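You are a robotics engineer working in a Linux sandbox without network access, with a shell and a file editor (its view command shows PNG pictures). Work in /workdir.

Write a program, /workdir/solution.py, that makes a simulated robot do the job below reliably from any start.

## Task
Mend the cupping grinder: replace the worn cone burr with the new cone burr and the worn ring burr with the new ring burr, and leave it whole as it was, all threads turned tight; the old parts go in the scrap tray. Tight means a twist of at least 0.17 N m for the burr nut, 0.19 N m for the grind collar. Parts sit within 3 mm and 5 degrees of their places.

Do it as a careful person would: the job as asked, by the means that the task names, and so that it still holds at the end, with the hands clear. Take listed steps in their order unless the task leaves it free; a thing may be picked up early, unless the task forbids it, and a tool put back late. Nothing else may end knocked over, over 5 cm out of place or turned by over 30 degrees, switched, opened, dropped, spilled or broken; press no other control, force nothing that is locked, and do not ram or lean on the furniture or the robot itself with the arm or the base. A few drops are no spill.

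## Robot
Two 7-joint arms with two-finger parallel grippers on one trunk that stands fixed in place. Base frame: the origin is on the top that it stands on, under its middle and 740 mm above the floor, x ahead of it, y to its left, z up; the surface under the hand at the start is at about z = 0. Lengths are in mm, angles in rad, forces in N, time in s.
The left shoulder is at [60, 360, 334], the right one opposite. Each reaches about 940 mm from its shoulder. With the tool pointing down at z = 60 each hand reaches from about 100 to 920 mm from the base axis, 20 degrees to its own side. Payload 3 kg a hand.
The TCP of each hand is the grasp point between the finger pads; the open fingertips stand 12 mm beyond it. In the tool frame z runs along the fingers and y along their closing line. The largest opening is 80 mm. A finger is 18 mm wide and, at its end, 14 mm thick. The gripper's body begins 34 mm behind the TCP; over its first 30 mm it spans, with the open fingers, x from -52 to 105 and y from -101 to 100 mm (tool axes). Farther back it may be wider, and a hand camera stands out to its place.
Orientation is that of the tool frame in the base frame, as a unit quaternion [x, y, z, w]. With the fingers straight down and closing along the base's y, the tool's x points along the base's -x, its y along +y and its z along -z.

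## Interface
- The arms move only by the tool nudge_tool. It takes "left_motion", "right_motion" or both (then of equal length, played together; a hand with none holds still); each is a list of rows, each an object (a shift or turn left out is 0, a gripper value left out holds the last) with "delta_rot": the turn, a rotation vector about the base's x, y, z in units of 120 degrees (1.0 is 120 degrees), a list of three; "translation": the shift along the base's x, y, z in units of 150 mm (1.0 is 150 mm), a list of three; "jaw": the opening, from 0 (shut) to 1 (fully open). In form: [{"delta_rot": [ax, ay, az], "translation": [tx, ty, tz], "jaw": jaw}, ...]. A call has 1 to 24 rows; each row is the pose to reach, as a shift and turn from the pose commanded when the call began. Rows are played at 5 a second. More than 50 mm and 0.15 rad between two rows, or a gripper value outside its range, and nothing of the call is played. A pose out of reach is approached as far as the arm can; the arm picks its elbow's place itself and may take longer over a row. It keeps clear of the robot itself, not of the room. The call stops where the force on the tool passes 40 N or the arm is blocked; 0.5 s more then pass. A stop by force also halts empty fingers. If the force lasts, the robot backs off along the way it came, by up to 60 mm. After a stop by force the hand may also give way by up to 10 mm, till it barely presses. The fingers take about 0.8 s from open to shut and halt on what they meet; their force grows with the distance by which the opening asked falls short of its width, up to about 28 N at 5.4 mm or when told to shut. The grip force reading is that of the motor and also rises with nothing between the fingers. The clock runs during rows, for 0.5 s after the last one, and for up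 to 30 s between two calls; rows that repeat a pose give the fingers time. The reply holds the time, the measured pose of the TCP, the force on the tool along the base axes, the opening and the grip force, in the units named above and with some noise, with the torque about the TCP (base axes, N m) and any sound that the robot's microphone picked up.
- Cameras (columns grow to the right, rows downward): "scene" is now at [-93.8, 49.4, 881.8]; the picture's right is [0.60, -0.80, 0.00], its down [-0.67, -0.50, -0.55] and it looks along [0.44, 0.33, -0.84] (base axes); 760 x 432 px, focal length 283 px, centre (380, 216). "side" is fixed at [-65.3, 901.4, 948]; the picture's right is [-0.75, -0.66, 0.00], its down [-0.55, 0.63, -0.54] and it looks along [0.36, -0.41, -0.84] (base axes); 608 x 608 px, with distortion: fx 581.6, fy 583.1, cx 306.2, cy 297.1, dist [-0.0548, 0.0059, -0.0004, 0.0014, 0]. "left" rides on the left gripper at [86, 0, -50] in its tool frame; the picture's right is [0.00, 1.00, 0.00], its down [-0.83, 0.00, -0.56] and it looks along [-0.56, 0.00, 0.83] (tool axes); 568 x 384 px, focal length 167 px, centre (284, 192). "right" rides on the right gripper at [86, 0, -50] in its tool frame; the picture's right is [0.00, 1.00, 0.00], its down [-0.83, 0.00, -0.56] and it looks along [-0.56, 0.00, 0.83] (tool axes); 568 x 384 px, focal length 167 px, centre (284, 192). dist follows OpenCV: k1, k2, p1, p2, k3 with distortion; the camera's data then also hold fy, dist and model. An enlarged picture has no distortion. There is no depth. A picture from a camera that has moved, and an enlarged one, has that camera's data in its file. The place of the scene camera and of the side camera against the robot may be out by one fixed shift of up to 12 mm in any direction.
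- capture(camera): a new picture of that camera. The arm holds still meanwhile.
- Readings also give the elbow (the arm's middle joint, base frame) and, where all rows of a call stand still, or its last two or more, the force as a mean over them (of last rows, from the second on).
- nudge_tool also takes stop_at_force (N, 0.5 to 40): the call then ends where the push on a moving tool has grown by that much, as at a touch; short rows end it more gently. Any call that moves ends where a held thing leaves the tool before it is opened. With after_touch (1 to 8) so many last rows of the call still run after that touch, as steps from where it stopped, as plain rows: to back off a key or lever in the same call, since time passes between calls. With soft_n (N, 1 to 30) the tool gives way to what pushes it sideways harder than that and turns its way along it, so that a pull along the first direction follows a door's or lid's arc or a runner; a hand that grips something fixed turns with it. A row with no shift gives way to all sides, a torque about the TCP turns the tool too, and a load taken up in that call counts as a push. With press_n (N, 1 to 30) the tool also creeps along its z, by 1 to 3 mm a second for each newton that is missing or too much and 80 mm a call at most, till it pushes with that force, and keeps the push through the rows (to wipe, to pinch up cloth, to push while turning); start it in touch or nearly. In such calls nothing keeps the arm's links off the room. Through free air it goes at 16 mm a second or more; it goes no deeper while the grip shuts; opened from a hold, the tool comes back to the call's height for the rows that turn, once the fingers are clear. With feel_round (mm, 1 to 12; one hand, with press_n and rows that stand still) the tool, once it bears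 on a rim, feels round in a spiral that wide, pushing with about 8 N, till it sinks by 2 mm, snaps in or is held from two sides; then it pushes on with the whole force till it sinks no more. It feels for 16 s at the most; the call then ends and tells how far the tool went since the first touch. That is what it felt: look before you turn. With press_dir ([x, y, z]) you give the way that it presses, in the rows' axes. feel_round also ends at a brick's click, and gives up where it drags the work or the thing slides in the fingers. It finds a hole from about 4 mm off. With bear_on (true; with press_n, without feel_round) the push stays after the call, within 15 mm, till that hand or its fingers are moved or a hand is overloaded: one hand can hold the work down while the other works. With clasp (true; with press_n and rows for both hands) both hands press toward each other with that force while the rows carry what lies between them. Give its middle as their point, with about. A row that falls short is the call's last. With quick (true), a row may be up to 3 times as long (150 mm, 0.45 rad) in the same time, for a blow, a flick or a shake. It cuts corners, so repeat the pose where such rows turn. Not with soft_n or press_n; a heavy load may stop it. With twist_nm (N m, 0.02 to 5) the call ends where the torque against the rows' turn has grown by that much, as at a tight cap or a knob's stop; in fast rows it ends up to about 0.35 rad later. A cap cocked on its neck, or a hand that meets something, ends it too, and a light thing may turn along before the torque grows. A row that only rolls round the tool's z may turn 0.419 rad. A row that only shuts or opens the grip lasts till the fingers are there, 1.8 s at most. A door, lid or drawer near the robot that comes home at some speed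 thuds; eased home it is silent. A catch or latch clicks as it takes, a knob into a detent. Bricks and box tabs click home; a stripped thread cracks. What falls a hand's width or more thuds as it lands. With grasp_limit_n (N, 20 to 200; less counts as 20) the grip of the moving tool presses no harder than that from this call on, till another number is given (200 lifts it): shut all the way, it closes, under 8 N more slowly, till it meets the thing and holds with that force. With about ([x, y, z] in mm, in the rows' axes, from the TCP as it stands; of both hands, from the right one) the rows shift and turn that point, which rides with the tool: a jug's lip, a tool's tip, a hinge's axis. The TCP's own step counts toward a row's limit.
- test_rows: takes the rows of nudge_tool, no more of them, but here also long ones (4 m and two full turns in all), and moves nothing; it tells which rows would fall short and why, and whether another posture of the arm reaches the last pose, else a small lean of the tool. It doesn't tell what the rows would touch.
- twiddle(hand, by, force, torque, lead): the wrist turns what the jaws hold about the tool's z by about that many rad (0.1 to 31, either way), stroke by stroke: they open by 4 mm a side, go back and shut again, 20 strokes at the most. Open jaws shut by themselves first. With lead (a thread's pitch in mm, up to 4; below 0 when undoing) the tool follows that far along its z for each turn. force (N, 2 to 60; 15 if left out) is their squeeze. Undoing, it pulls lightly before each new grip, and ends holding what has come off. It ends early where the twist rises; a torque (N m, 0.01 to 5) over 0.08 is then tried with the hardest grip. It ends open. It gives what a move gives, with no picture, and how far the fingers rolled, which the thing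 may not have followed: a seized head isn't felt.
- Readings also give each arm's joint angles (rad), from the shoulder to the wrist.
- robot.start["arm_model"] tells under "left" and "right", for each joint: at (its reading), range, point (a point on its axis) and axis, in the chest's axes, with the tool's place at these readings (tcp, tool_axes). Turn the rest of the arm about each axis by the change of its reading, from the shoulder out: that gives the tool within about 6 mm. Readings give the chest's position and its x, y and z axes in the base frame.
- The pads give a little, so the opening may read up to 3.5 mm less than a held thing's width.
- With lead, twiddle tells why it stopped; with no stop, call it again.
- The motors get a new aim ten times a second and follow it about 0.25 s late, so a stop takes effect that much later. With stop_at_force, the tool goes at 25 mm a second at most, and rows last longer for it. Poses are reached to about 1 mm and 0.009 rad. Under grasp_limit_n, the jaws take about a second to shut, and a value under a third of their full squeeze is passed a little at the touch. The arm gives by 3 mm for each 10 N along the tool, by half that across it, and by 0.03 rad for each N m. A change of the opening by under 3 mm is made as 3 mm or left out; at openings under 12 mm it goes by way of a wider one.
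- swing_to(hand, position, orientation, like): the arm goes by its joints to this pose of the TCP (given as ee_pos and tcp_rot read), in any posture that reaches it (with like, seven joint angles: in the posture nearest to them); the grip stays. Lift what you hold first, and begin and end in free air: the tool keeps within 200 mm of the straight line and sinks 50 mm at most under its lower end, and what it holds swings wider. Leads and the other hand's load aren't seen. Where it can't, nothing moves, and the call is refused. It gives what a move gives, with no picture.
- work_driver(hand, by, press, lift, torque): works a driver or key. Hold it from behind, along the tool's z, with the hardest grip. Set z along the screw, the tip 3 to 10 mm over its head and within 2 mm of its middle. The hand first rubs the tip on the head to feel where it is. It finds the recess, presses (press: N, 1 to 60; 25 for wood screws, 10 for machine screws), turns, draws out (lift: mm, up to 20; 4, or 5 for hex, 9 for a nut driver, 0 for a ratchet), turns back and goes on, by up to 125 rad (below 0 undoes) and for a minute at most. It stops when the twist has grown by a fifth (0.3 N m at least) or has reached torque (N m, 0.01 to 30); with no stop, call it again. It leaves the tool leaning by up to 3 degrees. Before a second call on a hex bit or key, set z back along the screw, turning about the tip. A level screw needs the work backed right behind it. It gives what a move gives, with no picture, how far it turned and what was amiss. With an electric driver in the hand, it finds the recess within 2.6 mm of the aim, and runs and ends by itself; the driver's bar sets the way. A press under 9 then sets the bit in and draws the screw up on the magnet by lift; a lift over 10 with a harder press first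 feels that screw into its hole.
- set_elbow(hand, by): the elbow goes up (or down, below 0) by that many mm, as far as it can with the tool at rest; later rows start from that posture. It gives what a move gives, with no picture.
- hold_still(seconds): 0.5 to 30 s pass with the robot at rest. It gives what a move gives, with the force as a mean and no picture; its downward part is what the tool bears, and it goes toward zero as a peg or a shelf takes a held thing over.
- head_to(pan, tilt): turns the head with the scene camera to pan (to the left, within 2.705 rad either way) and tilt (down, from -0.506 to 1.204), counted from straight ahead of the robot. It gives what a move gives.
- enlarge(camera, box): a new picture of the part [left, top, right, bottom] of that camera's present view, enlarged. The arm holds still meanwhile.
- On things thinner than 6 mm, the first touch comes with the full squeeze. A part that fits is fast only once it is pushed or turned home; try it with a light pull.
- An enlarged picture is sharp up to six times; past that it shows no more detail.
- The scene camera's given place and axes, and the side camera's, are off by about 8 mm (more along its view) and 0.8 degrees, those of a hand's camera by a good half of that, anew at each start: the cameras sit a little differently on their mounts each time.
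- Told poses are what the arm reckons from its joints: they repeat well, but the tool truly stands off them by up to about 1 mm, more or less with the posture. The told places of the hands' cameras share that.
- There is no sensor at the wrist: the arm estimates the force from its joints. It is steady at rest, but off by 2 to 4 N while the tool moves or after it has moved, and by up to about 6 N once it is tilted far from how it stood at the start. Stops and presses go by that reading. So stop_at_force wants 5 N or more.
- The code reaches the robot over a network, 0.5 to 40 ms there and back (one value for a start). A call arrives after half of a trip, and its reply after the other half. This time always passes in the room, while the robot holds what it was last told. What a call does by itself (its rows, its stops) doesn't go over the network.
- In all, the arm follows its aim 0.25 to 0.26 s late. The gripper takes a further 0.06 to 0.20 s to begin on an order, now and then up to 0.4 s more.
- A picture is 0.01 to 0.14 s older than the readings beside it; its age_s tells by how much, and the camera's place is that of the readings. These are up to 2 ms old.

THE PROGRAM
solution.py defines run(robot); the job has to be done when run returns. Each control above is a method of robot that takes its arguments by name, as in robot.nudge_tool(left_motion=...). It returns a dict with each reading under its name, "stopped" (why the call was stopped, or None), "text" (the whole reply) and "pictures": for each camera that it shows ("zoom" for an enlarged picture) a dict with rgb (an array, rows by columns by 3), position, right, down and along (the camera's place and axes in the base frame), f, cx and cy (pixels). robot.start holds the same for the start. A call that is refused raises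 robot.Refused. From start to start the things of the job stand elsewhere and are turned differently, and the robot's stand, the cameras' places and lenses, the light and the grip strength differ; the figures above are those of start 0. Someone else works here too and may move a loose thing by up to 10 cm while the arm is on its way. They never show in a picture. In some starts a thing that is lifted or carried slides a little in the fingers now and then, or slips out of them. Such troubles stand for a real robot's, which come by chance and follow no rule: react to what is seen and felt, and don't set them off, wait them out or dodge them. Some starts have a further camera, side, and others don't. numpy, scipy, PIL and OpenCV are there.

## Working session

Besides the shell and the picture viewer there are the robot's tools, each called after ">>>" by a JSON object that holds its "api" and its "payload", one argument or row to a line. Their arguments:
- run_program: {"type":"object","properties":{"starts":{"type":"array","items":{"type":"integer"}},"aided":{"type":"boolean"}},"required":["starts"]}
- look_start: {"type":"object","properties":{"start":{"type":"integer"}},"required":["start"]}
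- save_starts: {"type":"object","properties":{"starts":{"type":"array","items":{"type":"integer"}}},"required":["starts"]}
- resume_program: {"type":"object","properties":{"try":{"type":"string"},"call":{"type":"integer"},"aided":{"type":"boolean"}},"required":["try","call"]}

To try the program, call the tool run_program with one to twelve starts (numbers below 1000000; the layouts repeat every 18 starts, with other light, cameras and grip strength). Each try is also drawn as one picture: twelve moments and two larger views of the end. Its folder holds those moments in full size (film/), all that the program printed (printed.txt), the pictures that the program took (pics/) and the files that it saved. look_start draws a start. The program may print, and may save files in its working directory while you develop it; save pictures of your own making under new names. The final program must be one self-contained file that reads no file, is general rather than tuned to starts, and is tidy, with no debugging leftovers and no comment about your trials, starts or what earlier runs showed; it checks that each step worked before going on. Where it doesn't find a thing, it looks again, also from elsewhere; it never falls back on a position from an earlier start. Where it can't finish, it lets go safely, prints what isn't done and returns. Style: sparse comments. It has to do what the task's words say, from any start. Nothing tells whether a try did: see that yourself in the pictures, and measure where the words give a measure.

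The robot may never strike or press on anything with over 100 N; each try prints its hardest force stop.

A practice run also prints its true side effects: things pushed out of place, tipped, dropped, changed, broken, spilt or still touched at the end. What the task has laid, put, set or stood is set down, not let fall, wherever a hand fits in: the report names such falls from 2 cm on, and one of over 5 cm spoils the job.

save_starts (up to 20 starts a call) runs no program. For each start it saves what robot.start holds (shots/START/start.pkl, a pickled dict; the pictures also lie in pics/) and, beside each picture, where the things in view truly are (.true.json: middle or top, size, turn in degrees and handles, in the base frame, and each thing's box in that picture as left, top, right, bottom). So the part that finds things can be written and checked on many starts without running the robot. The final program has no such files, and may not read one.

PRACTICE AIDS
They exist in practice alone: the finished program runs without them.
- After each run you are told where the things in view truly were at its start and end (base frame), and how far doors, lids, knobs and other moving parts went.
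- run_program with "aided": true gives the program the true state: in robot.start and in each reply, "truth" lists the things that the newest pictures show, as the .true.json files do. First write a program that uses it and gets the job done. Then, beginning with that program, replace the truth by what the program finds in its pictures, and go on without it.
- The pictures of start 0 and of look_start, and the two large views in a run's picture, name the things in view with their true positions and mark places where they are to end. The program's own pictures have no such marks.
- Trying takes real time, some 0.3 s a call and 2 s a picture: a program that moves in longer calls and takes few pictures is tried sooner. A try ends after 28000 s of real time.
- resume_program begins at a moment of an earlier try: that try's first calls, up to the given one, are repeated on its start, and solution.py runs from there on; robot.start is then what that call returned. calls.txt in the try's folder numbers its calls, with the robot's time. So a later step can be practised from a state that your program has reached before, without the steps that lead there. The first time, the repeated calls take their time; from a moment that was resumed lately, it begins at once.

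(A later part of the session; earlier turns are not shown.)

```bash
cd /workdir; cat src/c_vision.py
```

```text
# ---------------------------------------------------------------- vision

class View:
    """A picture with its camera; hand is (position, frame, opening) if fingers show in it."""

    def __init__(self, picture, mount=None, hand=None, ground=None):
        self.image = cv2.GaussianBlur(picture["rgb"].astype(np.float32), (0, 0), 1.0)
        self.f, self.centre = picture["f"], np.array([picture["cx"], picture["cy"]]) - 0.5
        self.size = np.array(self.image.shape[1::-1])
        axes = np.column_stack([picture[key] for key in ("right", "down", "along")])
        self.told = np.array(picture["position"], float), Rotation.from_matrix(axes).as_matrix()
        self.hand = hand
        self.ground = np.median(self.image, (0, 1)) if ground is None else ground
        self.remount(np.zeros(6) if mount is None else mount)

    def remount(self, mount):
        position, axes = self.told
        self.eye = position + axes @ mount[:3]
        self.axes = axes @ Rotation.from_rotvec(mount[3:]).as_matrix()

    def moved(self, rot, shift):
        view = copy.copy(self)
        view.eye, view.axes = rot @ self.eye + shift, rot @ self.axes
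        view.told = rot @ self.told[0] + shift, rot @ self.told[1]
        return view

    def project(self, points):
        local = (points - self.eye) @ self.axes
        return local[..., :2] / np.maximum(local[..., 2:], 1.0) * self.f + self.centre

    def scale(self, point):
        return self.f / max((point - self.eye) @ self.axes[:, 2], 1.0)

    def shows(self, points, border=2):
        pixel = self.project(points)
        return ((pixel > border) & (pixel < self.size - 1 - border)).all(-1)

    def colours(self, pixel):
        grid = np.clip(pixel, -9, 9999).astype(np.float32).reshape(len(pixel), -1, 2)
        found = cv2.remap(self.image, grid, None, cv2.INTER_LINEAR, borderValue=(np.nan,) * 3)
        return found.reshape(pixel.shape[:-1] + (3,))

    def from_above(self, middle, half, step):
        """The picture laid onto the level plane through middle, and the point of each pixel."""
        points = grid(middle, half, step)
        return self.colours(self.project(points)), points

    def behind_fingers(self, points):
        if self.hand is None:
            return np.zeros(len(points), bool)
        position, rot, opening = self.hand
        start, eye = (points - position) @ rot, (self.eye - position) @ rot
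        ray = start[:, None] + np.linspace(0, 0.6, 40)[:, None] * (eye - start)[:, None]
        x, y, z = abs(ray[..., 0]), abs(ray[..., 1]) - opening / 2, ray[..., 2]
        pad = (x < 10) & (z < 13) & (z > -7) & (y > -0.6) & (y < 16)
        stem = (x < 12) & (z <= -7) & (y > 4) & (y < 27)
        return (pad | stem | ((x < 22) & (z < -33))).any(1)

    def edges(self, points, tangents, reach):
        """The edge next to each point, within reach pixels: its pixel, normal and whether it is clear."""
        pixel = self.project(points)
        along = unit(self.project(points + 0.05 * tangents) - pixel)
        normal = along[:, ::-1] * [1, -1]
        steps = np.arange(-np.ceil(reach) - 2, np.ceil(reach) + 2.1, 0.5)
        line = pixel[:, None] + steps[:, None] * normal[:, None]
        strip = sum(self.colours(line + k * along[:, None]) for k in (-2, 0, 2)) / 3
        slope = np.nan_to_num(norm(strip[:, 2:] - strip[:, :-2]))
        left, mid, right = slope[:, :-2], slope[:, 1:-1], slope[:, 2:]
        offset = steps[2:-2] + 0.25 * (right - left) / np.maximum(2 * mid - left - right, 1e-6)
        floor = np.clip(2.5 * np.percentile(slope, 25), 1.2, 3.0)
        merit = ((mid >= left) & (mid > right) & (mid > floor)) * np.sqrt(mid) * np.exp(-(steps[2:-2] / reach) ** 2)
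        best = np.arange(len(points)), merit.argmax(1)
        clear = merit[best] > 0
        return pixel + (offset[best] * clear)[:, None] * normal, normal, clear


def visible(view, part, pose, points, tangents):
    """Those of the part's own points that the camera sees, in the base frame."""
    frame = pose.frame
    eye = (view.eye - pose.foot) @ frame
    steps = np.geomspace(0.8, 2 * part.radius + part.height, 70)
    free = ~part.contains(points[:, None] + steps[:, None] * unit(eye - points)[:, None]).any(1)
    points, tangents = points[free] @ frame.T + pose.foot, tangents[free] @ frame.T
    keep = ~view.behind_fingers(points)
    return points[keep], tangents[keep]


def outline(view, part, pose):
    """Points and tangents along the part's rims and flanks."""
    points, tangents = [], []
    for radius, height in part.rims:
        round_ = np.linspace(0, TURN, int(28 + 2 * radius), endpoint=False)
        points.append(radius * heading(round_) + height * UP)
        tangents.append(heading(round_ + np.pi / 2))
    eye = (view.eye - pose.foot) @ pose.frame
    for (r0, z0), (r1, z1) in zip(part.profile, part.profile[1:]):
        cosine = (r0 + (r1 - r0) * (eye[2] - z0) / max(z1 - z0, 1e-6)) / max(norm(eye[:2]), 1e-6)
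        if z1 - z0 > 5 and abs(cosine) < 0.95:
            share = np.linspace(0.1, 0.9, int(4 + (z1 - z0) / 2))[:, None]
            for out in heading(np.arctan2(eye[1], eye[0]) + np.array([1, -1]) * np.arccos(cosine)):
                low, high = r0 * out + z0 * UP, r1 * out + z1 * UP
                points.append(low + share * (high - low))
                tangents.append(np.tile(unit(high - low), (len(share), 1)))
    return visible(view, part, pose, np.concatenate(points), np.concatenate(tangents))


def support(view, part, pose):
    """The share of the part's outline that lies on an edge; where its lines run together they count once."""
    points, tangents = outline(view, part, pose)
    if len(points) < 8:
        return 0.0
    scale, pixel = view.scale(points[0]), view.project(points)
    slack = max(1.0, 0.3 * scale)
    edge, _, clear = view.edges(points, tangents, slack)
    crowd = KDTree(pixel).query_ball_point(pixel, 0.12 * part.size * scale, return_length=True)
    return float(np.average(clear * np.exp(-(norm(edge - pixel) / slack) ** 2), weights=1 / crowd))


def fit(view, part, pose, doubt, frame=np.eye(3)):
    """Draw the outline onto the edges, within the doubt in shift and turn along frame. Gives pose and support."""
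    doubt, gone = np.maximum(doubt, 1e-4), np.zeros(6)
    for reach in (1.6, 1.0, 0.6, 0.4):
        points, tangents = outline(view, part, pose)
        if len(points) < 20:
            return pose, 0.0
        middle = pose.foot + part.face * pose.axis
        reach = max(reach * view.scale(middle), 1.5)
        target, normal, clear = view.edges(points, tangents, reach)
        pixel = view.project(points)
        miss = dot(target - pixel, normal)
        moves = [*frame.T, *(np.cross(axis, points - middle) for axis in frame.T)]
        slope = np.column_stack([dot(view.project(points + 1e-3 * move) - pixel, normal) * 1e3 for move in moves])
        step = np.zeros(6)
        for spread in (1.0, 0.5, 0.25):
            weight = clear / (1 + ((miss - slope @ step) / (spread * reach)) ** 2) / 10
            step = np.linalg.solve(slope.T * weight @ slope + np.diag(doubt ** -2), slope.T * weight @ miss - gone / doubt ** 2)
        gone += step
        rot = Rotation.from_rotvec(frame @ step[3:]).as_matrix()
        pose = pose.moved(rot, middle + frame @ step[:3] - rot @ middle)
    return pose, support(view, part, pose)


def edge_field(view, middle, half, step):
    """The edges in the level plane through middle, as complex numbers of twice their direction."""
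    picture = np.sqrt(view.from_above(middle, half, step)[0] + 8)
    slope = cv2.Sobel(picture, cv2.CV_32F, 0, 1) + 1j * cv2.Sobel(picture, cv2.CV_32F, 1, 0)
    edge = np.nan_to_num((slope ** 2).sum(-1))
    edge /= abs(edge) + 12 * np.median(abs(edge[edge != 0]) if edge.any() else 1) ** 0.5 * 0.2
    return [cv2.GaussianBlur(np.float32(side), (0, 0), 0.8) for side in (edge.real, edge.imag)]


def likely(view, part, poses, half):
    """Each pose with the level shift within half that lays its outline best on edges, and how well."""
    middle = np.mean([pose.foot + part.face * pose.axis for pose in poses], 0)
    step = float(np.clip(1 / view.scale(middle), 0.6, 1.5))
    shapes = []
    for pose in poses:
        points, tangents = outline(view, part, pose)
        rays = np.stack([points, points + 0.1 * tangents]) - view.eye
        flat = view.eye + rays * (middle[2] - view.eye[2]) / rays[..., 2:]
        near = norm(flat[0] - points) < 3 * part.radius + part.height
        shapes.append((np.round((flat[0, near] - middle)[:, :2] / step).astype(int),
                       -(unit(flat[1] - flat[0])[near] @ [1, 1j, 0]) ** 2))
    shift = int(half / step)
    border = max(abs(cells).max(initial=0) for cells, _ in shapes)
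    real, imag = edge_field(view, middle, (shift + border + 0.5) * step, step)
    found = []
    for pose, (cells, normals) in zip(poses, shapes):
        merit = np.zeros((2 * shift + 1,) * 2, np.float32)
        for (x, y), normal in zip(cells + border, normals.tolist()):
            window = np.s_[x:x + len(merit), y:y + len(merit)]
            merit += real[window] * normal.real + imag[window] * normal.imag
        best = np.array(np.unravel_index(merit.argmax(), merit.shape))
        found.append((pose.shifted(at_height((best - shift) * step, 0)), merit.max() / (len(cells) + 20)))
    return found


def has_tint(view, part, pose):
    """Whether the part's colour shows on the faces that it would turn to the camera."""
    points, normals = part.skin
    facing = dot(normals, unit((view.eye - pose.foot) @ pose.frame - points)) > 0.3
    points, _ = visible(view, part, pose, points[facing], normals[facing])
    points = points[view.shows(points)]
    if len(points) <= 8:
        return False
    colours = (view.colours(view.project(points)) + 6) / (view.ground + 6)
    tint = np.median(np.column_stack([colours.mean(1), colours[:, :2] / colours[:, 1:]]), 0)
    least, most = TINTS[part.colour]
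    return ((tint > least) & (tint < most)).all()


def polish(view, part, pose, doubt, frame):
    """The best of the fits from pose and from a little beside it, and its support."""
    shifts = np.concatenate([np.zeros((1, 3)), 2 * frame.T, -2 * frame.T])
    return max((fit(view, part, pose.shifted(shift), doubt, frame) for shift in shifts), key=itemgetter(1))


def match(view, part, poses, half, doubt, frame):
    """The pose that fits the picture best, starting from poses shifted by up to half, and its support."""
    by_tilt = {}
    for pose, _ in sorted(likely(view, part, poses, half), key=itemgetter(1), reverse=True):
        by_tilt.setdefault(round(pose.tilt, 1), []).append(pose)
    starts = [pose for alike in by_tilt.values()
              for pose in islice(filter(partial(has_tint, view, part), alike[:200]), 6 + len(alike) // 40)]
    pose, merit = max((fit(view, part, pose, doubt, frame) for pose in starts), key=itemgetter(1), default=(None, 0))
    return polish(view, part, pose, doubt, frame) if merit > 0.2 else (None, 0)


def find_part(view, part, poses, half, need):
    """The part's pose, if it shows with the support needed within half of one of the poses."""
    pose, merit = match(view, part, poses, half, (3, 3, 2, 0.03, 0.03, 0.1), np.eye(3)) if poses else (None, 0)
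    return pose if merit > need else None


def facing(view, part, pose, way):
    """The pose with the top toward way, if the picture leaves that open, as it does for a drum seen from the side."""
    if pose.axis @ way > 0:
        return pose
    flipped, merit = fit(view, part, part.flipped(pose), (1, 1, 1, 0, 0, 0))
    return flipped if part.twofaced or merit > support(view, part, pose) - 0.06 else pose


def find_held(view, part, pose):
    """The pose of a part that may have slid or swung between the fingers, or None."""
    position, rot, _ = view.hand
    doubt = (2, 0.5, 2, 0.01, 0.06, 0)
    poses = [pose.moved(turn, position - turn @ position + slide * rot[:, 2])
             for turn in spin(rot[:, 1], [0, 0.15, -0.15, 0.3, -0.3, 0.5, -0.5]) for slide in (0, 4, 8, -4)]
    moved, merit = match(view, part, poses, 5, doubt, rot)
    pose, merit = max(polish(view, part, pose, doubt, rot), (moved, merit - 0.08), key=itemgetter(1))
    return pose if merit > 0.35 else None


def redness(picture):
    red, green, blue = np.moveaxis(np.nan_to_num(picture) + 10, -1, 0)
    return red ** 2 / (green * blue) * np.minimum(blue / green, 1) ** 2


def find_lugs(view, pose, guess):
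    """The ring burr's pose with the line of its lugs; the guessed line wins a near tie."""
    out = heading(np.arange(720) * TURN / 720) @ pose.frame.T
    frames = np.stack([out, np.cross(pose.axis, out), 0 * out + pose.axis], 1)
    points = pose.foot + np.einsum("ekj,ajx->aekx", np.linspace(*LUG_EDGES.swapaxes(0, 1), 7, axis=1)[:, 1:-1], frames)
    pixel = view.project(points)
    normal = unit(pixel[:, :, -1:] - pixel[:, :, :1])[..., ::-1] * [1, -1]
    levels = np.array([np.sqrt(view.colours(pixel + k * normal) + 8).mean(2) for k in range(-2, 3)])
    contrast = norm(np.nan_to_num(levels[2:] - levels[:-2])).max(0)
    shown = (out @ unit(view.eye - pose.foot) > -0.15) & ~view.behind_fingers(points[:, 0, 2])
    merit = np.exp(np.log(contrast + 0.02).mean(1)) * shown * np.where(abs(out @ guess) > 0.99, 1.2, 1)
    return Pose(pose.foot, pose.axis, out[gaussian_filter1d(merit.reshape(2, -1).max(0), 2, mode="wrap").argmax()])


def find_tray(view, near, half):
    """The pose of the red tray, with its long side as lug, or None."""
    step = 1.5
    picture, points = view.from_above(at_height(near, TRAY_RIM), half, step)
    red = redness(picture)
    mask = cv2.morphologyEx(np.uint8(red > 2.2 * np.percentile(red, 25)), cv2.MORPH_CLOSE, np.ones((5, 5)))
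    for contour in cv2.findContours(mask, cv2.RETR_EXTERNAL, cv2.CHAIN_APPROX_NONE)[0]:
        middle, sides, angle = cv2.minAreaRect(np.float32(points[contour[:, 0, 1], contour[:, 0, 0], :2]))
        excess = np.sort(sides)[::-1] - TRAY_SIZE
        if excess.min() > -6 and excess.max() < 24 and cv2.contourArea(contour) * step ** 2 > 0.7 * TRAY_SIZE.prod():
            tray = Pose(at_height(middle, 0), UP, heading(np.radians(angle + 90 * (sides[1] > sides[0]))))
            # The outer walls that face the camera widen the patch on that side.
            away = (tray.foot - view.eye) @ tray.frame[:, :2]
            return tray.shifted(tray.frame[:, :2] @ (np.clip(away / TRAY_SIZE, -1, 1) * excess / 2))
    return None


def find_leaflet(view, axis):
    """The middle of the leaflet's foot edge and the way it leans back, or None."""
    share = np.linspace(0.03, 0.97, 24)
    rim = np.concatenate([np.column_stack(pair) for side in (0, 1)
                          for pair in ((share, 0 * share + side), (0 * share + side, share))])
    inward = (rim == 0) * 1.0 - (rim == 1)
    rim = (rim - [0.5, 0]) * [LEAFLET_WIDTH, LEAFLET_HEIGHT]
    best = np.array([axis[0] + 125, axis[1], 0.0])
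    for span, gap in (((90, 180, 0.42), 16), ((18, 30, 0.08), 7), ((6, 8, 0.025), 3)):
        ticks = np.linspace(-1, 1, 15)
        tried = best + span * np.stack(np.meshgrid(ticks, ticks, ticks), -1).reshape(-1, 3)
        sheet = np.stack([heading(tried[:, 2] + np.pi / 2),
                          heading(tried[:, 2]) * np.sin(LEAFLET_LEAN) + UP * np.cos(LEAFLET_LEAN)], 1)
        inside, outside = (view.colours(view.project((rim + way * inward) @ sheet + (tried * [1, 1, 0])[:, None])).sum(-1)
                           for way in (gap, -gap))
        merit = np.clip(np.nan_to_num(np.log((inside + 30) / (outside + 30))), -0.1, 0.25).mean(1)
        best = tried[merit.argmax()]
    return (at_height(best, 0), heading(best[2])) if merit.max() > 0.08 else None


def is_rough(view, cells, radius):
    """For each point of the table, whether the view shows an edge or a pattern within radius."""
    around = cells[:, None] + np.linspace(0.3, 1, 24)[:, None] * radius * heading(np.arange(24) * 2.4)
    level = np.log(view.colours(view.project(around)) + 10)
    return ~(np.ptp(level, axis=1).max(-1) < 0.16)


def solve_mount(sightings, height):
    """How the hand camera truly sits, from (view, place) of one point at a known height. Gives mount, point and misses."""
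    def misses(x):
        return np.array([(axes @ (x[:3] + Rotation.from_rotvec(x[3:6]).apply(local)) + eye) - at_height(x[6:], height)
                         for (eye, axes), local in seen])

    seen = [(view.told, (place - view.eye) @ view.axes) for view, place in sightings]
    doubt = np.array([4, 4, 6, 0.007, 0.007, 0.007])
    x = least_squares(lambda x: np.append(x[:6] / doubt, misses(x) / 0.4), [0] * 6 + [*sightings[0][1][:2]], x_scale="jac").x
    return x[:6], at_height(x[6:], height), misses(x)
```

>>> {"api": "run_program", "payload": {
  "starts": [600000,600001,600002,600003,600004,600005,600006,600007,600008,600009,600010,600011],
  "aided": false
}}

```text
start 600000: the program ran to its end; ended at 763 s after 498 calls; force stops 0; side effects: none; picture: runs/048_start600000/film.png
truly, at the start (base frame, mm): new cone burr middle [250.0, 151.0, 11.0], turned -173.0 degrees; new ring burr middle [405.0, 105.0, 11.0], turned -103.0 degrees; bean hopper middle [356.0, 0.0, 196.0], turned -90.0 degrees; hopper lid middle [356.0, 0.0, 245.0], turned -90.0 degrees; grind collar middle [356.0, 0.0, 144.0], turned -90.0 degrees; scrap tray top [219.0, -202.0, 4.0], turned -69.0 degrees
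truly, at the end (base frame, mm): new cone burr middle [356.0, 0.0, 140.0], turned -8.0 degrees; new ring burr middle [356.0, 0.0, 140.0], turned -90.0 degrees; bean hopper middle [356.0, 0.0, 196.0], turned -90.0 degrees; hopper lid middle [356.0, 0.0, 245.0], turned -95.0 degrees; grind collar middle [356.0, 0.0, 144.0], turned 30.0 degrees; worn cone burr middle [228.0, -230.0, 15.0], turned -180.0 degrees; worn ring burr middle [207.0, -181.0, 15.0], turned 165.0 degrees; scrap tray top [219.0, -202.0, 4.0], turned -69.0 degrees

start 600001: the program ran to its end; ended at 753 s after 495 calls; force stops 0; side effects: none; picture: runs/048_start600001/film.png
truly, at the start (base frame, mm): new cone burr middle [353.0, 357.0, 11.0], turned -109.0 degrees; new ring burr middle [371.0, 287.0, 11.0], turned 148.0 degrees; bean hopper middle [356.0, 100.0, 196.0], turned -90.0 degrees; hopper lid middle [356.0, 100.0, 245.0], turned -90.0 degrees; grind collar middle [356.0, 100.0, 144.0], turned -90.0 degrees; scrap tray top [219.0, -216.0, 4.0], turned -93.0 degrees
truly, at the end (base frame, mm): new cone burr middle [356.0, 100.0, 140.0], turned -5.0 degrees; new ring burr middle [356.0, 100.0, 140.0], turned 90.0 degrees; bean hopper middle [357.0, 100.0, 196.0], turned -106.0 degrees; hopper lid middle [356.0, 100.0, 245.0], turned -120.0 degrees; grind collar middle [356.0, 100.0, 144.0], turned 56.0 degrees; worn cone burr middle [217.0, -244.0, 15.0], turned -105.0 degrees; worn ring burr middle [226.0, -195.0, 15.0], turned 120.0 degrees; scrap tray top [219.0, -216.0, 4.0], turned -93.0 degrees

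start 600002: the program ran to its end; ended at 754 s after 489 calls; force stops 0; side effects: none; picture: runs/048_start600002/film.png
truly, at the start (base frame, mm): new cone burr middle [303.0, 245.0, 11.0], turned 163.0 degrees; new ring burr middle [204.0, 256.0, 11.0], turned 71.0 degrees; bean hopper middle [306.0, 50.0, 196.0], turned -90.0 degrees; hopper lid middle [306.0, 50.0, 245.0], turned -90.0 degrees; grind collar middle [306.0, 50.0, 144.0], turned -90.0 degrees; scrap tray top [191.0, -250.0, 4.0], turned -124.0 degrees
truly, at the end (base frame, mm): new cone burr middle [306.0, 50.0, 140.0], turned 102.0 degrees; new ring burr middle [307.0, 50.0, 140.0], turned 90.0 degrees; bean hopper middle [306.0, 49.0, 196.0], turned -62.0 degrees; hopper lid middle [306.0, 50.0, 245.0], turned -150.0 degrees; grind collar middle [306.0, 50.0, 144.0], turned 46.0 degrees; worn cone burr middle [184.0, -286.0, 15.0], turned 75.0 degrees; worn ring burr middle [201.0, -235.0, 15.0], turned -135.0 degrees; scrap tray top [191.0, -250.0, 4.0], turned -124.0 degrees

start 600003: the program ran to its end; ended at 760 s after 497 calls; force stops 0; side effects: none; picture: runs/048_start600003/film.png
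truly, at the start (base frame, mm): new cone burr middle [235.0, 125.0, 11.0], turned -164.0 degrees; new ring burr middle [402.0, 294.0, 11.0], turned -27.0 degrees; bean hopper middle [356.0, 0.0, 196.0], turned -90.0 degrees; hopper lid middle [356.0, 0.0, 245.0], turned -90.0 degrees; grind collar middle [356.0, 0.0, 144.0], turned -90.0 degrees; scrap tray top [284.0, -196.0, 4.0], turned -91.0 degrees
truly, at the end (base frame, mm): new cone burr middle [356.0, 0.0, 140.0], turned 1.0 degrees; new ring burr middle [356.0, 0.0, 140.0], turned -90.0 degrees; bean hopper middle [356.0, 0.0, 196.0], turned -106.0 degrees; hopper lid middle [356.0, 1.0, 245.0], turned -90.0 degrees; grind collar middle [356.0, 0.0, 144.0], turned -163.0 degrees; worn cone burr middle [286.0, -166.0, 15.0], turned -30.0 degrees; worn ring burr middle [274.0, -218.0, 15.0], turned 120.0 degrees; scrap tray top [284.0, -196.0, 4.0], turned -91.0 degrees

start 600004: the program ran to its end; ended at 729 s after 477 calls; force stops 0; side effects: none; picture: runs/048_start600004/film.png
truly, at the start (base frame, mm): new cone burr middle [365.0, 124.0, 11.0], turned -67.0 degrees; new ring burr middle [230.0, 135.0, 11.0], turned -27.0 degrees; bean hopper middle [356.0, 0.0, 196.0], turned -90.0 degrees; hopper lid middle [356.0, 0.0, 245.0], turned -90.0 degrees; grind collar middle [356.0, 0.0, 144.0], turned -90.0 degrees; scrap tray top [330.0, -184.0, 4.0], turned -67.0 degrees
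truly, at the end (base frame, mm): new cone burr middle [356.0, 0.0, 140.0], turned -7.0 degrees; new ring burr middle [356.0, 0.0, 140.0], turned -90.0 degrees; bean hopper middle [357.0, 0.0, 196.0], turned -156.0 degrees; hopper lid middle [357.0, 0.0, 245.0], turned -31.0 degrees; grind collar middle [356.0, 0.0, 144.0], turned -178.0 degrees; worn cone burr middle [319.0, -157.0, 15.0], turned -150.0 degrees; worn ring burr middle [336.0, -207.0, 15.0], turned -124.0 degrees; scrap tray top [330.0, -184.0, 4.0], turned -67.0 degrees

start 600005: the program ran to its end; ended at 831 s after 532 calls; force stops 0; side effects: none; picture: runs/048_start600005/film.png
truly, at the start (base frame, mm): new cone burr middle [313.0, 521.0, 11.0], turned 172.0 degrees; new ring burr middle [97.0, 481.0, 11.0], turned -171.0 degrees; bean hopper middle [356.0, 200.0, 196.0], turned -90.0 degrees; hopper lid middle [356.0, 200.0, 245.0], turned -90.0 degrees; grind collar middle [356.0, 200.0, 144.0], turned -90.0 degrees; scrap tray top [414.0, -77.0, 4.0], turned -92.0 degrees; grinder leaflet middle [600.0, 121.0, 133.0], turned -92.0 degrees; scrap tray middle [414.0, -77.0, 11.0], turned -92.0 degrees
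truly, at the end (base frame, mm): new cone burr middle [356.0, 200.0, 140.0], turned -39.0 degrees; new ring burr middle [355.0, 201.0, 140.0], turned -90.0 degrees; bean hopper middle [356.0, 200.0, 196.0], turned -107.0 degrees; hopper lid middle [356.0, 200.0, 245.0], turned -135.0 degrees; grind collar middle [356.0, 200.0, 144.0], turned -56.0 degrees; worn cone burr middle [414.0, -107.0, 15.0], turned 165.0 degrees; worn ring burr middle [423.0, -54.0, 15.0], turned -60.0 degrees; scrap tray top [414.0, -77.0, 4.0], turned -92.0 degrees

start 600006: the program ran to its end; ended at 750 s after 478 calls; force stops 0; side effects: none; picture: runs/048_start600006/film.png
truly, at the start (base frame, mm): new cone burr middle [414.0, 215.0, 11.0], turned -90.0 degrees; new ring burr middle [186.0, 196.0, 11.0], turned -91.0 degrees; bean hopper middle [356.0, 0.0, 196.0], turned -90.0 degrees; hopper lid middle [356.0, 0.0, 245.0], turned -90.0 degrees; grind collar middle [356.0, 0.0, 144.0], turned -90.0 degrees; scrap tray top [284.0, -248.0, 4.0], turned -128.0 degrees; grinder leaflet middle [567.0, -87.0, 133.0], turned -97.0 degrees
truly, at the end (base frame, mm): new cone burr middle [356.0, 0.0, 140.0], turned -91.0 degrees; new ring burr middle [357.0, 0.0, 140.0], turned -90.0 degrees; bean hopper middle [357.0, -1.0, 196.0], turned -90.0 degrees; hopper lid middle [356.0, 0.0, 245.0], turned -90.0 degrees; grind collar middle [356.0, 0.0, 144.0], turned 2.0 degrees; worn cone burr middle [264.0, -273.0, 15.0], turned -75.0 degrees; worn ring burr middle [297.0, -234.0, 15.0], turned 45.0 degrees; scrap tray top [284.0, -248.0, 4.0], turned -128.0 degrees

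start 600007: the program ran to its end; ended at 828 s after 512 calls; force stops 0; side effects: none; picture: runs/048_start600007/film.png
truly, at the start (base frame, mm): new cone burr middle [304.0, 398.0, 11.0], turned 86.0 degrees; new ring burr middle [72.0, 114.0, 11.0], turned -14.0 degrees; bean hopper middle [256.0, 50.0, 196.0], turned -90.0 degrees; hopper lid middle [256.0, 50.0, 245.0], turned -90.0 degrees; grind collar middle [256.0, 50.0, 144.0], turned -90.0 degrees; scrap tray top [137.0, -220.0, 4.0], turned -63.0 degrees; grinder leaflet middle [444.0, 40.0, 133.0], turned -87.0 degrees
truly, at the end (base frame, mm): new cone burr middle [256.0, 50.0, 140.0], turned -139.0 degrees; new ring burr middle [256.0, 50.0, 140.0], turned 90.0 degrees; bean hopper middle [256.0, 50.0, 196.0], turned -90.0 degrees; hopper lid middle [256.0, 50.0, 245.0], turned 120.0 degrees; grind collar middle [256.0, 50.0, 144.0], turned 97.0 degrees; worn cone burr middle [149.0, -250.0, 15.0], turned 61.0 degrees; worn ring burr middle [131.0, -200.0, 15.0], turned -90.0 degrees; scrap tray top [137.0, -220.0, 4.0], turned -63.0 degrees

start 600008: the program ran to its end; ended at 741 s after 487 calls; force stops 0; side effects: none; picture: runs/048_start600008/film.png
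truly, at the start (base frame, mm): new cone burr middle [319.0, 269.0, 11.0], turned -146.0 degrees; new ring burr middle [256.0, 200.0, 11.0], turned 100.0 degrees; bean hopper middle [356.0, 50.0, 196.0], turned -90.0 degrees; hopper lid middle [356.0, 50.0, 245.0], turned -90.0 degrees; grind collar middle [356.0, 50.0, 144.0], turned -90.0 degrees; scrap tray top [356.0, -227.0, 4.0], turned -53.0 degrees; grinder leaflet middle [584.0, -42.0, 133.0], turned -93.0 degrees
truly, at the end (base frame, mm): new cone burr middle [356.0, 50.0, 140.0], turned -12.0 degrees; new ring burr middle [356.0, 50.0, 140.0], turned -90.0 degrees; bean hopper middle [356.0, 50.0, 196.0], turned 94.0 degrees; hopper lid middle [356.0, 50.0, 245.0], turned 164.0 degrees; grind collar middle [356.0, 50.0, 144.0], turned 2.0 degrees; worn cone burr middle [376.0, -252.0, 15.0], turned -150.0 degrees; worn ring burr middle [343.0, -212.0, 15.0], turned 165.0 degrees; scrap tray top [356.0, -227.0, 4.0], turned -53.0 degrees

start 600009: the program ran to its end; ended at 833 s after 546 calls; force stops 0; side effects: none; picture: runs/048_start600009/film.png
truly, at the start (base frame, mm): new cone burr middle [238.0, 260.0, 11.0], turned 115.0 degrees; new ring burr middle [215.0, 436.0, 11.0], turned 36.0 degrees; bean hopper middle [356.0, 100.0, 196.0], turned -90.0 degrees; hopper lid middle [356.0, 100.0, 245.0], turned -90.0 degrees; grind collar middle [356.0, 100.0, 144.0], turned -90.0 degrees; scrap tray top [288.0, -198.0, 4.0], turned -98.0 degrees; grinder leaflet middle [587.0, -20.0, 133.0], turned -94.0 degrees
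truly, at the end (base frame, mm): new cone burr middle [356.0, 100.0, 140.0], turned 24.0 degrees; new ring burr middle [356.0, 100.0, 140.0], turned 90.0 degrees; bean hopper middle [357.0, 100.0, 196.0], turned -45.0 degrees; hopper lid middle [357.0, 100.0, 245.0], turned 135.0 degrees; grind collar middle [356.0, 100.0, 144.0], turned 43.0 degrees; worn cone burr middle [295.0, -167.0, 15.0], turned -45.0 degrees; worn ring burr middle [289.0, -219.0, 15.0], turned -165.0 degrees; scrap tray top [288.0, -198.0, 4.0], turned -98.0 degrees

start 600010: the program ran to its end; ended at 881 s after 554 calls; force stops 0; side effects: none; picture: runs/048_start600010/film.png
truly, at the start (base frame, mm): new cone burr middle [50.0, 661.0, 11.0], turned -1.0 degrees; new ring burr middle [374.0, 550.0, 11.0], turned -20.0 degrees; bean hopper middle [306.0, 350.0, 196.0], turned -90.0 degrees; hopper lid middle [306.0, 350.0, 245.0], turned -90.0 degrees; grind collar middle [306.0, 350.0, 144.0], turned -90.0 degrees; scrap tray top [249.0, 144.0, 4.0], turned -101.0 degrees; grinder leaflet middle [512.0, 256.0, 133.0], turned -99.0 degrees
truly, at the end (base frame, mm): new cone burr middle [306.0, 350.0, 140.0], turned 119.0 degrees; new ring burr middle [306.0, 350.0, 140.0], turned 90.0 degrees; bean hopper middle [307.0, 350.0, 196.0], turned -75.0 degrees; hopper lid middle [306.0, 350.0, 245.0], turned -105.0 degrees; grind collar middle [306.0, 350.0, 144.0], turned -37.0 degrees; worn cone burr middle [243.0, 115.0, 15.0], turned 30.0 degrees; worn ring burr middle [252.0, 165.0, 15.0], turned -90.0 degrees; scrap tray top [249.0, 144.0, 4.0], turned -101.0 degrees

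start 600011: the program ran to its end; ended at 769 s after 517 calls; force stops 0; side effects: none; picture: runs/048_start600011/film.png
truly, at the start (base frame, mm): new cone burr middle [96.0, 157.0, 11.0], turned 14.0 degrees; new ring burr middle [252.0, 314.0, 11.0], turned -56.0 degrees; bean hopper middle [306.0, 150.0, 196.0], turned -90.0 degrees; hopper lid middle [306.0, 150.0, 245.0], turned -90.0 degrees; grind collar middle [306.0, 150.0, 144.0], turned -90.0 degrees; scrap tray top [247.0, -154.0, 4.0], turned -111.0 degrees; grinder leaflet middle [534.0, 78.0, 133.0], turned -106.0 degrees
truly, at the end (base frame, mm): new cone burr middle [306.0, 150.0, 140.0], turned -167.0 degrees; new ring burr middle [306.0, 151.0, 140.0], turned -90.0 degrees; bean hopper middle [307.0, 149.0, 196.0], turned -47.0 degrees; hopper lid middle [306.0, 150.0, 245.0], turned -165.0 degrees; grind collar middle [306.0, 150.0, 144.0], turned 18.0 degrees; worn cone burr middle [258.0, -127.0, 15.0], turned -120.0 degrees; worn ring burr middle [235.0, -172.0, 15.0], turned 90.0 degrees; scrap tray top [247.0, -154.0, 4.0], turned -111.0 degrees
```

```bash
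cd /workdir; for d in runs/048_*; do echo "$d: $(wc -c < $d/printed.txt) bytes printed"; cat $d/printed.txt | head -5; done; ls runs/048_start600009; head -c 1500 runs/048_start600009/calls.txt
```

```text
runs/048_start600000: 0 bytes printed
runs/048_start600001: 0 bytes printed
runs/048_start600002: 0 bytes printed
runs/048_start600003: 0 bytes printed
runs/048_start600004: 0 bytes printed
runs/048_start600005: 0 bytes printed
runs/048_start600006: 0 bytes printed
runs/048_start600007: 0 bytes printed
runs/048_start600008: 0 bytes printed
runs/048_start600009: 0 bytes printed
runs/048_start600010: 0 bytes printed
runs/048_start600011: 0 bytes printed
calls.txt
film
film.png
pics
printed.txt
solution.py
1 3.2 s swing_to
2 5.3 s swing_to
3 6.9 s swing_to
4 9.7 s swing_to
5 12.3 s swing_to
6 13.3 s head_to
7 13.4 s capture
8 13.4 s enlarge
9 19.0 s swing_to
10 21.8 s swing_to
11 21.8 s enlarge
12 23.2 s swing_to
13 23.2 s enlarge
14 29.5 s swing_to
15 29.5 s enlarge
16 30.9 s swing_to
17 30.9 s enlarge
18 34.2 s swing_to
19 34.2 s enlarge
20 35.6 s swing_to
21 35.6 s enlarge
22 39.0 s swing_to
23 42.5 s swing_to
24 45.8 s swing_to
25 48.1 s swing_to
26 49.9 s swing_to
27 49.9 s enlarge
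28 51.2 s swing_to
29 51.3 s enlarge
30 55.2 s swing_to
31 55.2 s enlarge
32 57.2 s swing_to
33 57.2 s enlarge
34 61.3 s swing_to
35 61.3 s enlarge
36 63.4 s swing_to
37 63.5 s enlarge
38 69.7 s swing_to
39 69.7 s enlarge
40 70.2 s enlarge
41 71.3 s enlarge
42 72.2 s enlarge
43 72.5 s enlarge
44 75.2 s swing_to
45 75.2 s enlarge
46 75.5 s enlarge
47 75.8 s enlarge
48 76.4 s enlarge
49 76.7 s enlarge
50 76.8 s enlarge
51 76.9 s enlarge
52 77.1 s enlarge
53 77.5 s enlarge
54 79.3 s swing_to
55 83.2 s swing_to
56 83.2 s enlarge
57 86.6 s swing_to
58 86.7 s enlarge
59 88.1 s nudge_tool
60 88.8 s nudge_tool
61 90.6 s nudge_tool
62 91.9 s nudge_tool
63 93.0 s nudge_tool
64 93.0 s enlarge
65 95.8 s swing_to
66 97.4 s swing_to
67 97.4 s enlarge
68 98.8 s nudge_tool
69 100.5 s nudge_tool
70 101.8 s nudge_tool
71 103.0 s nudge_tool
72 104.4 s nudge_tool
73 104.5 s enlarge
74 106.4 s swing_to
75 108.0 s swing_to
76 108.0 s enlarge
77 109.2 s nudge_tool
78 109.9 s nudge_tool
79 111.6 s nudge_tool
80 112.9 s
```

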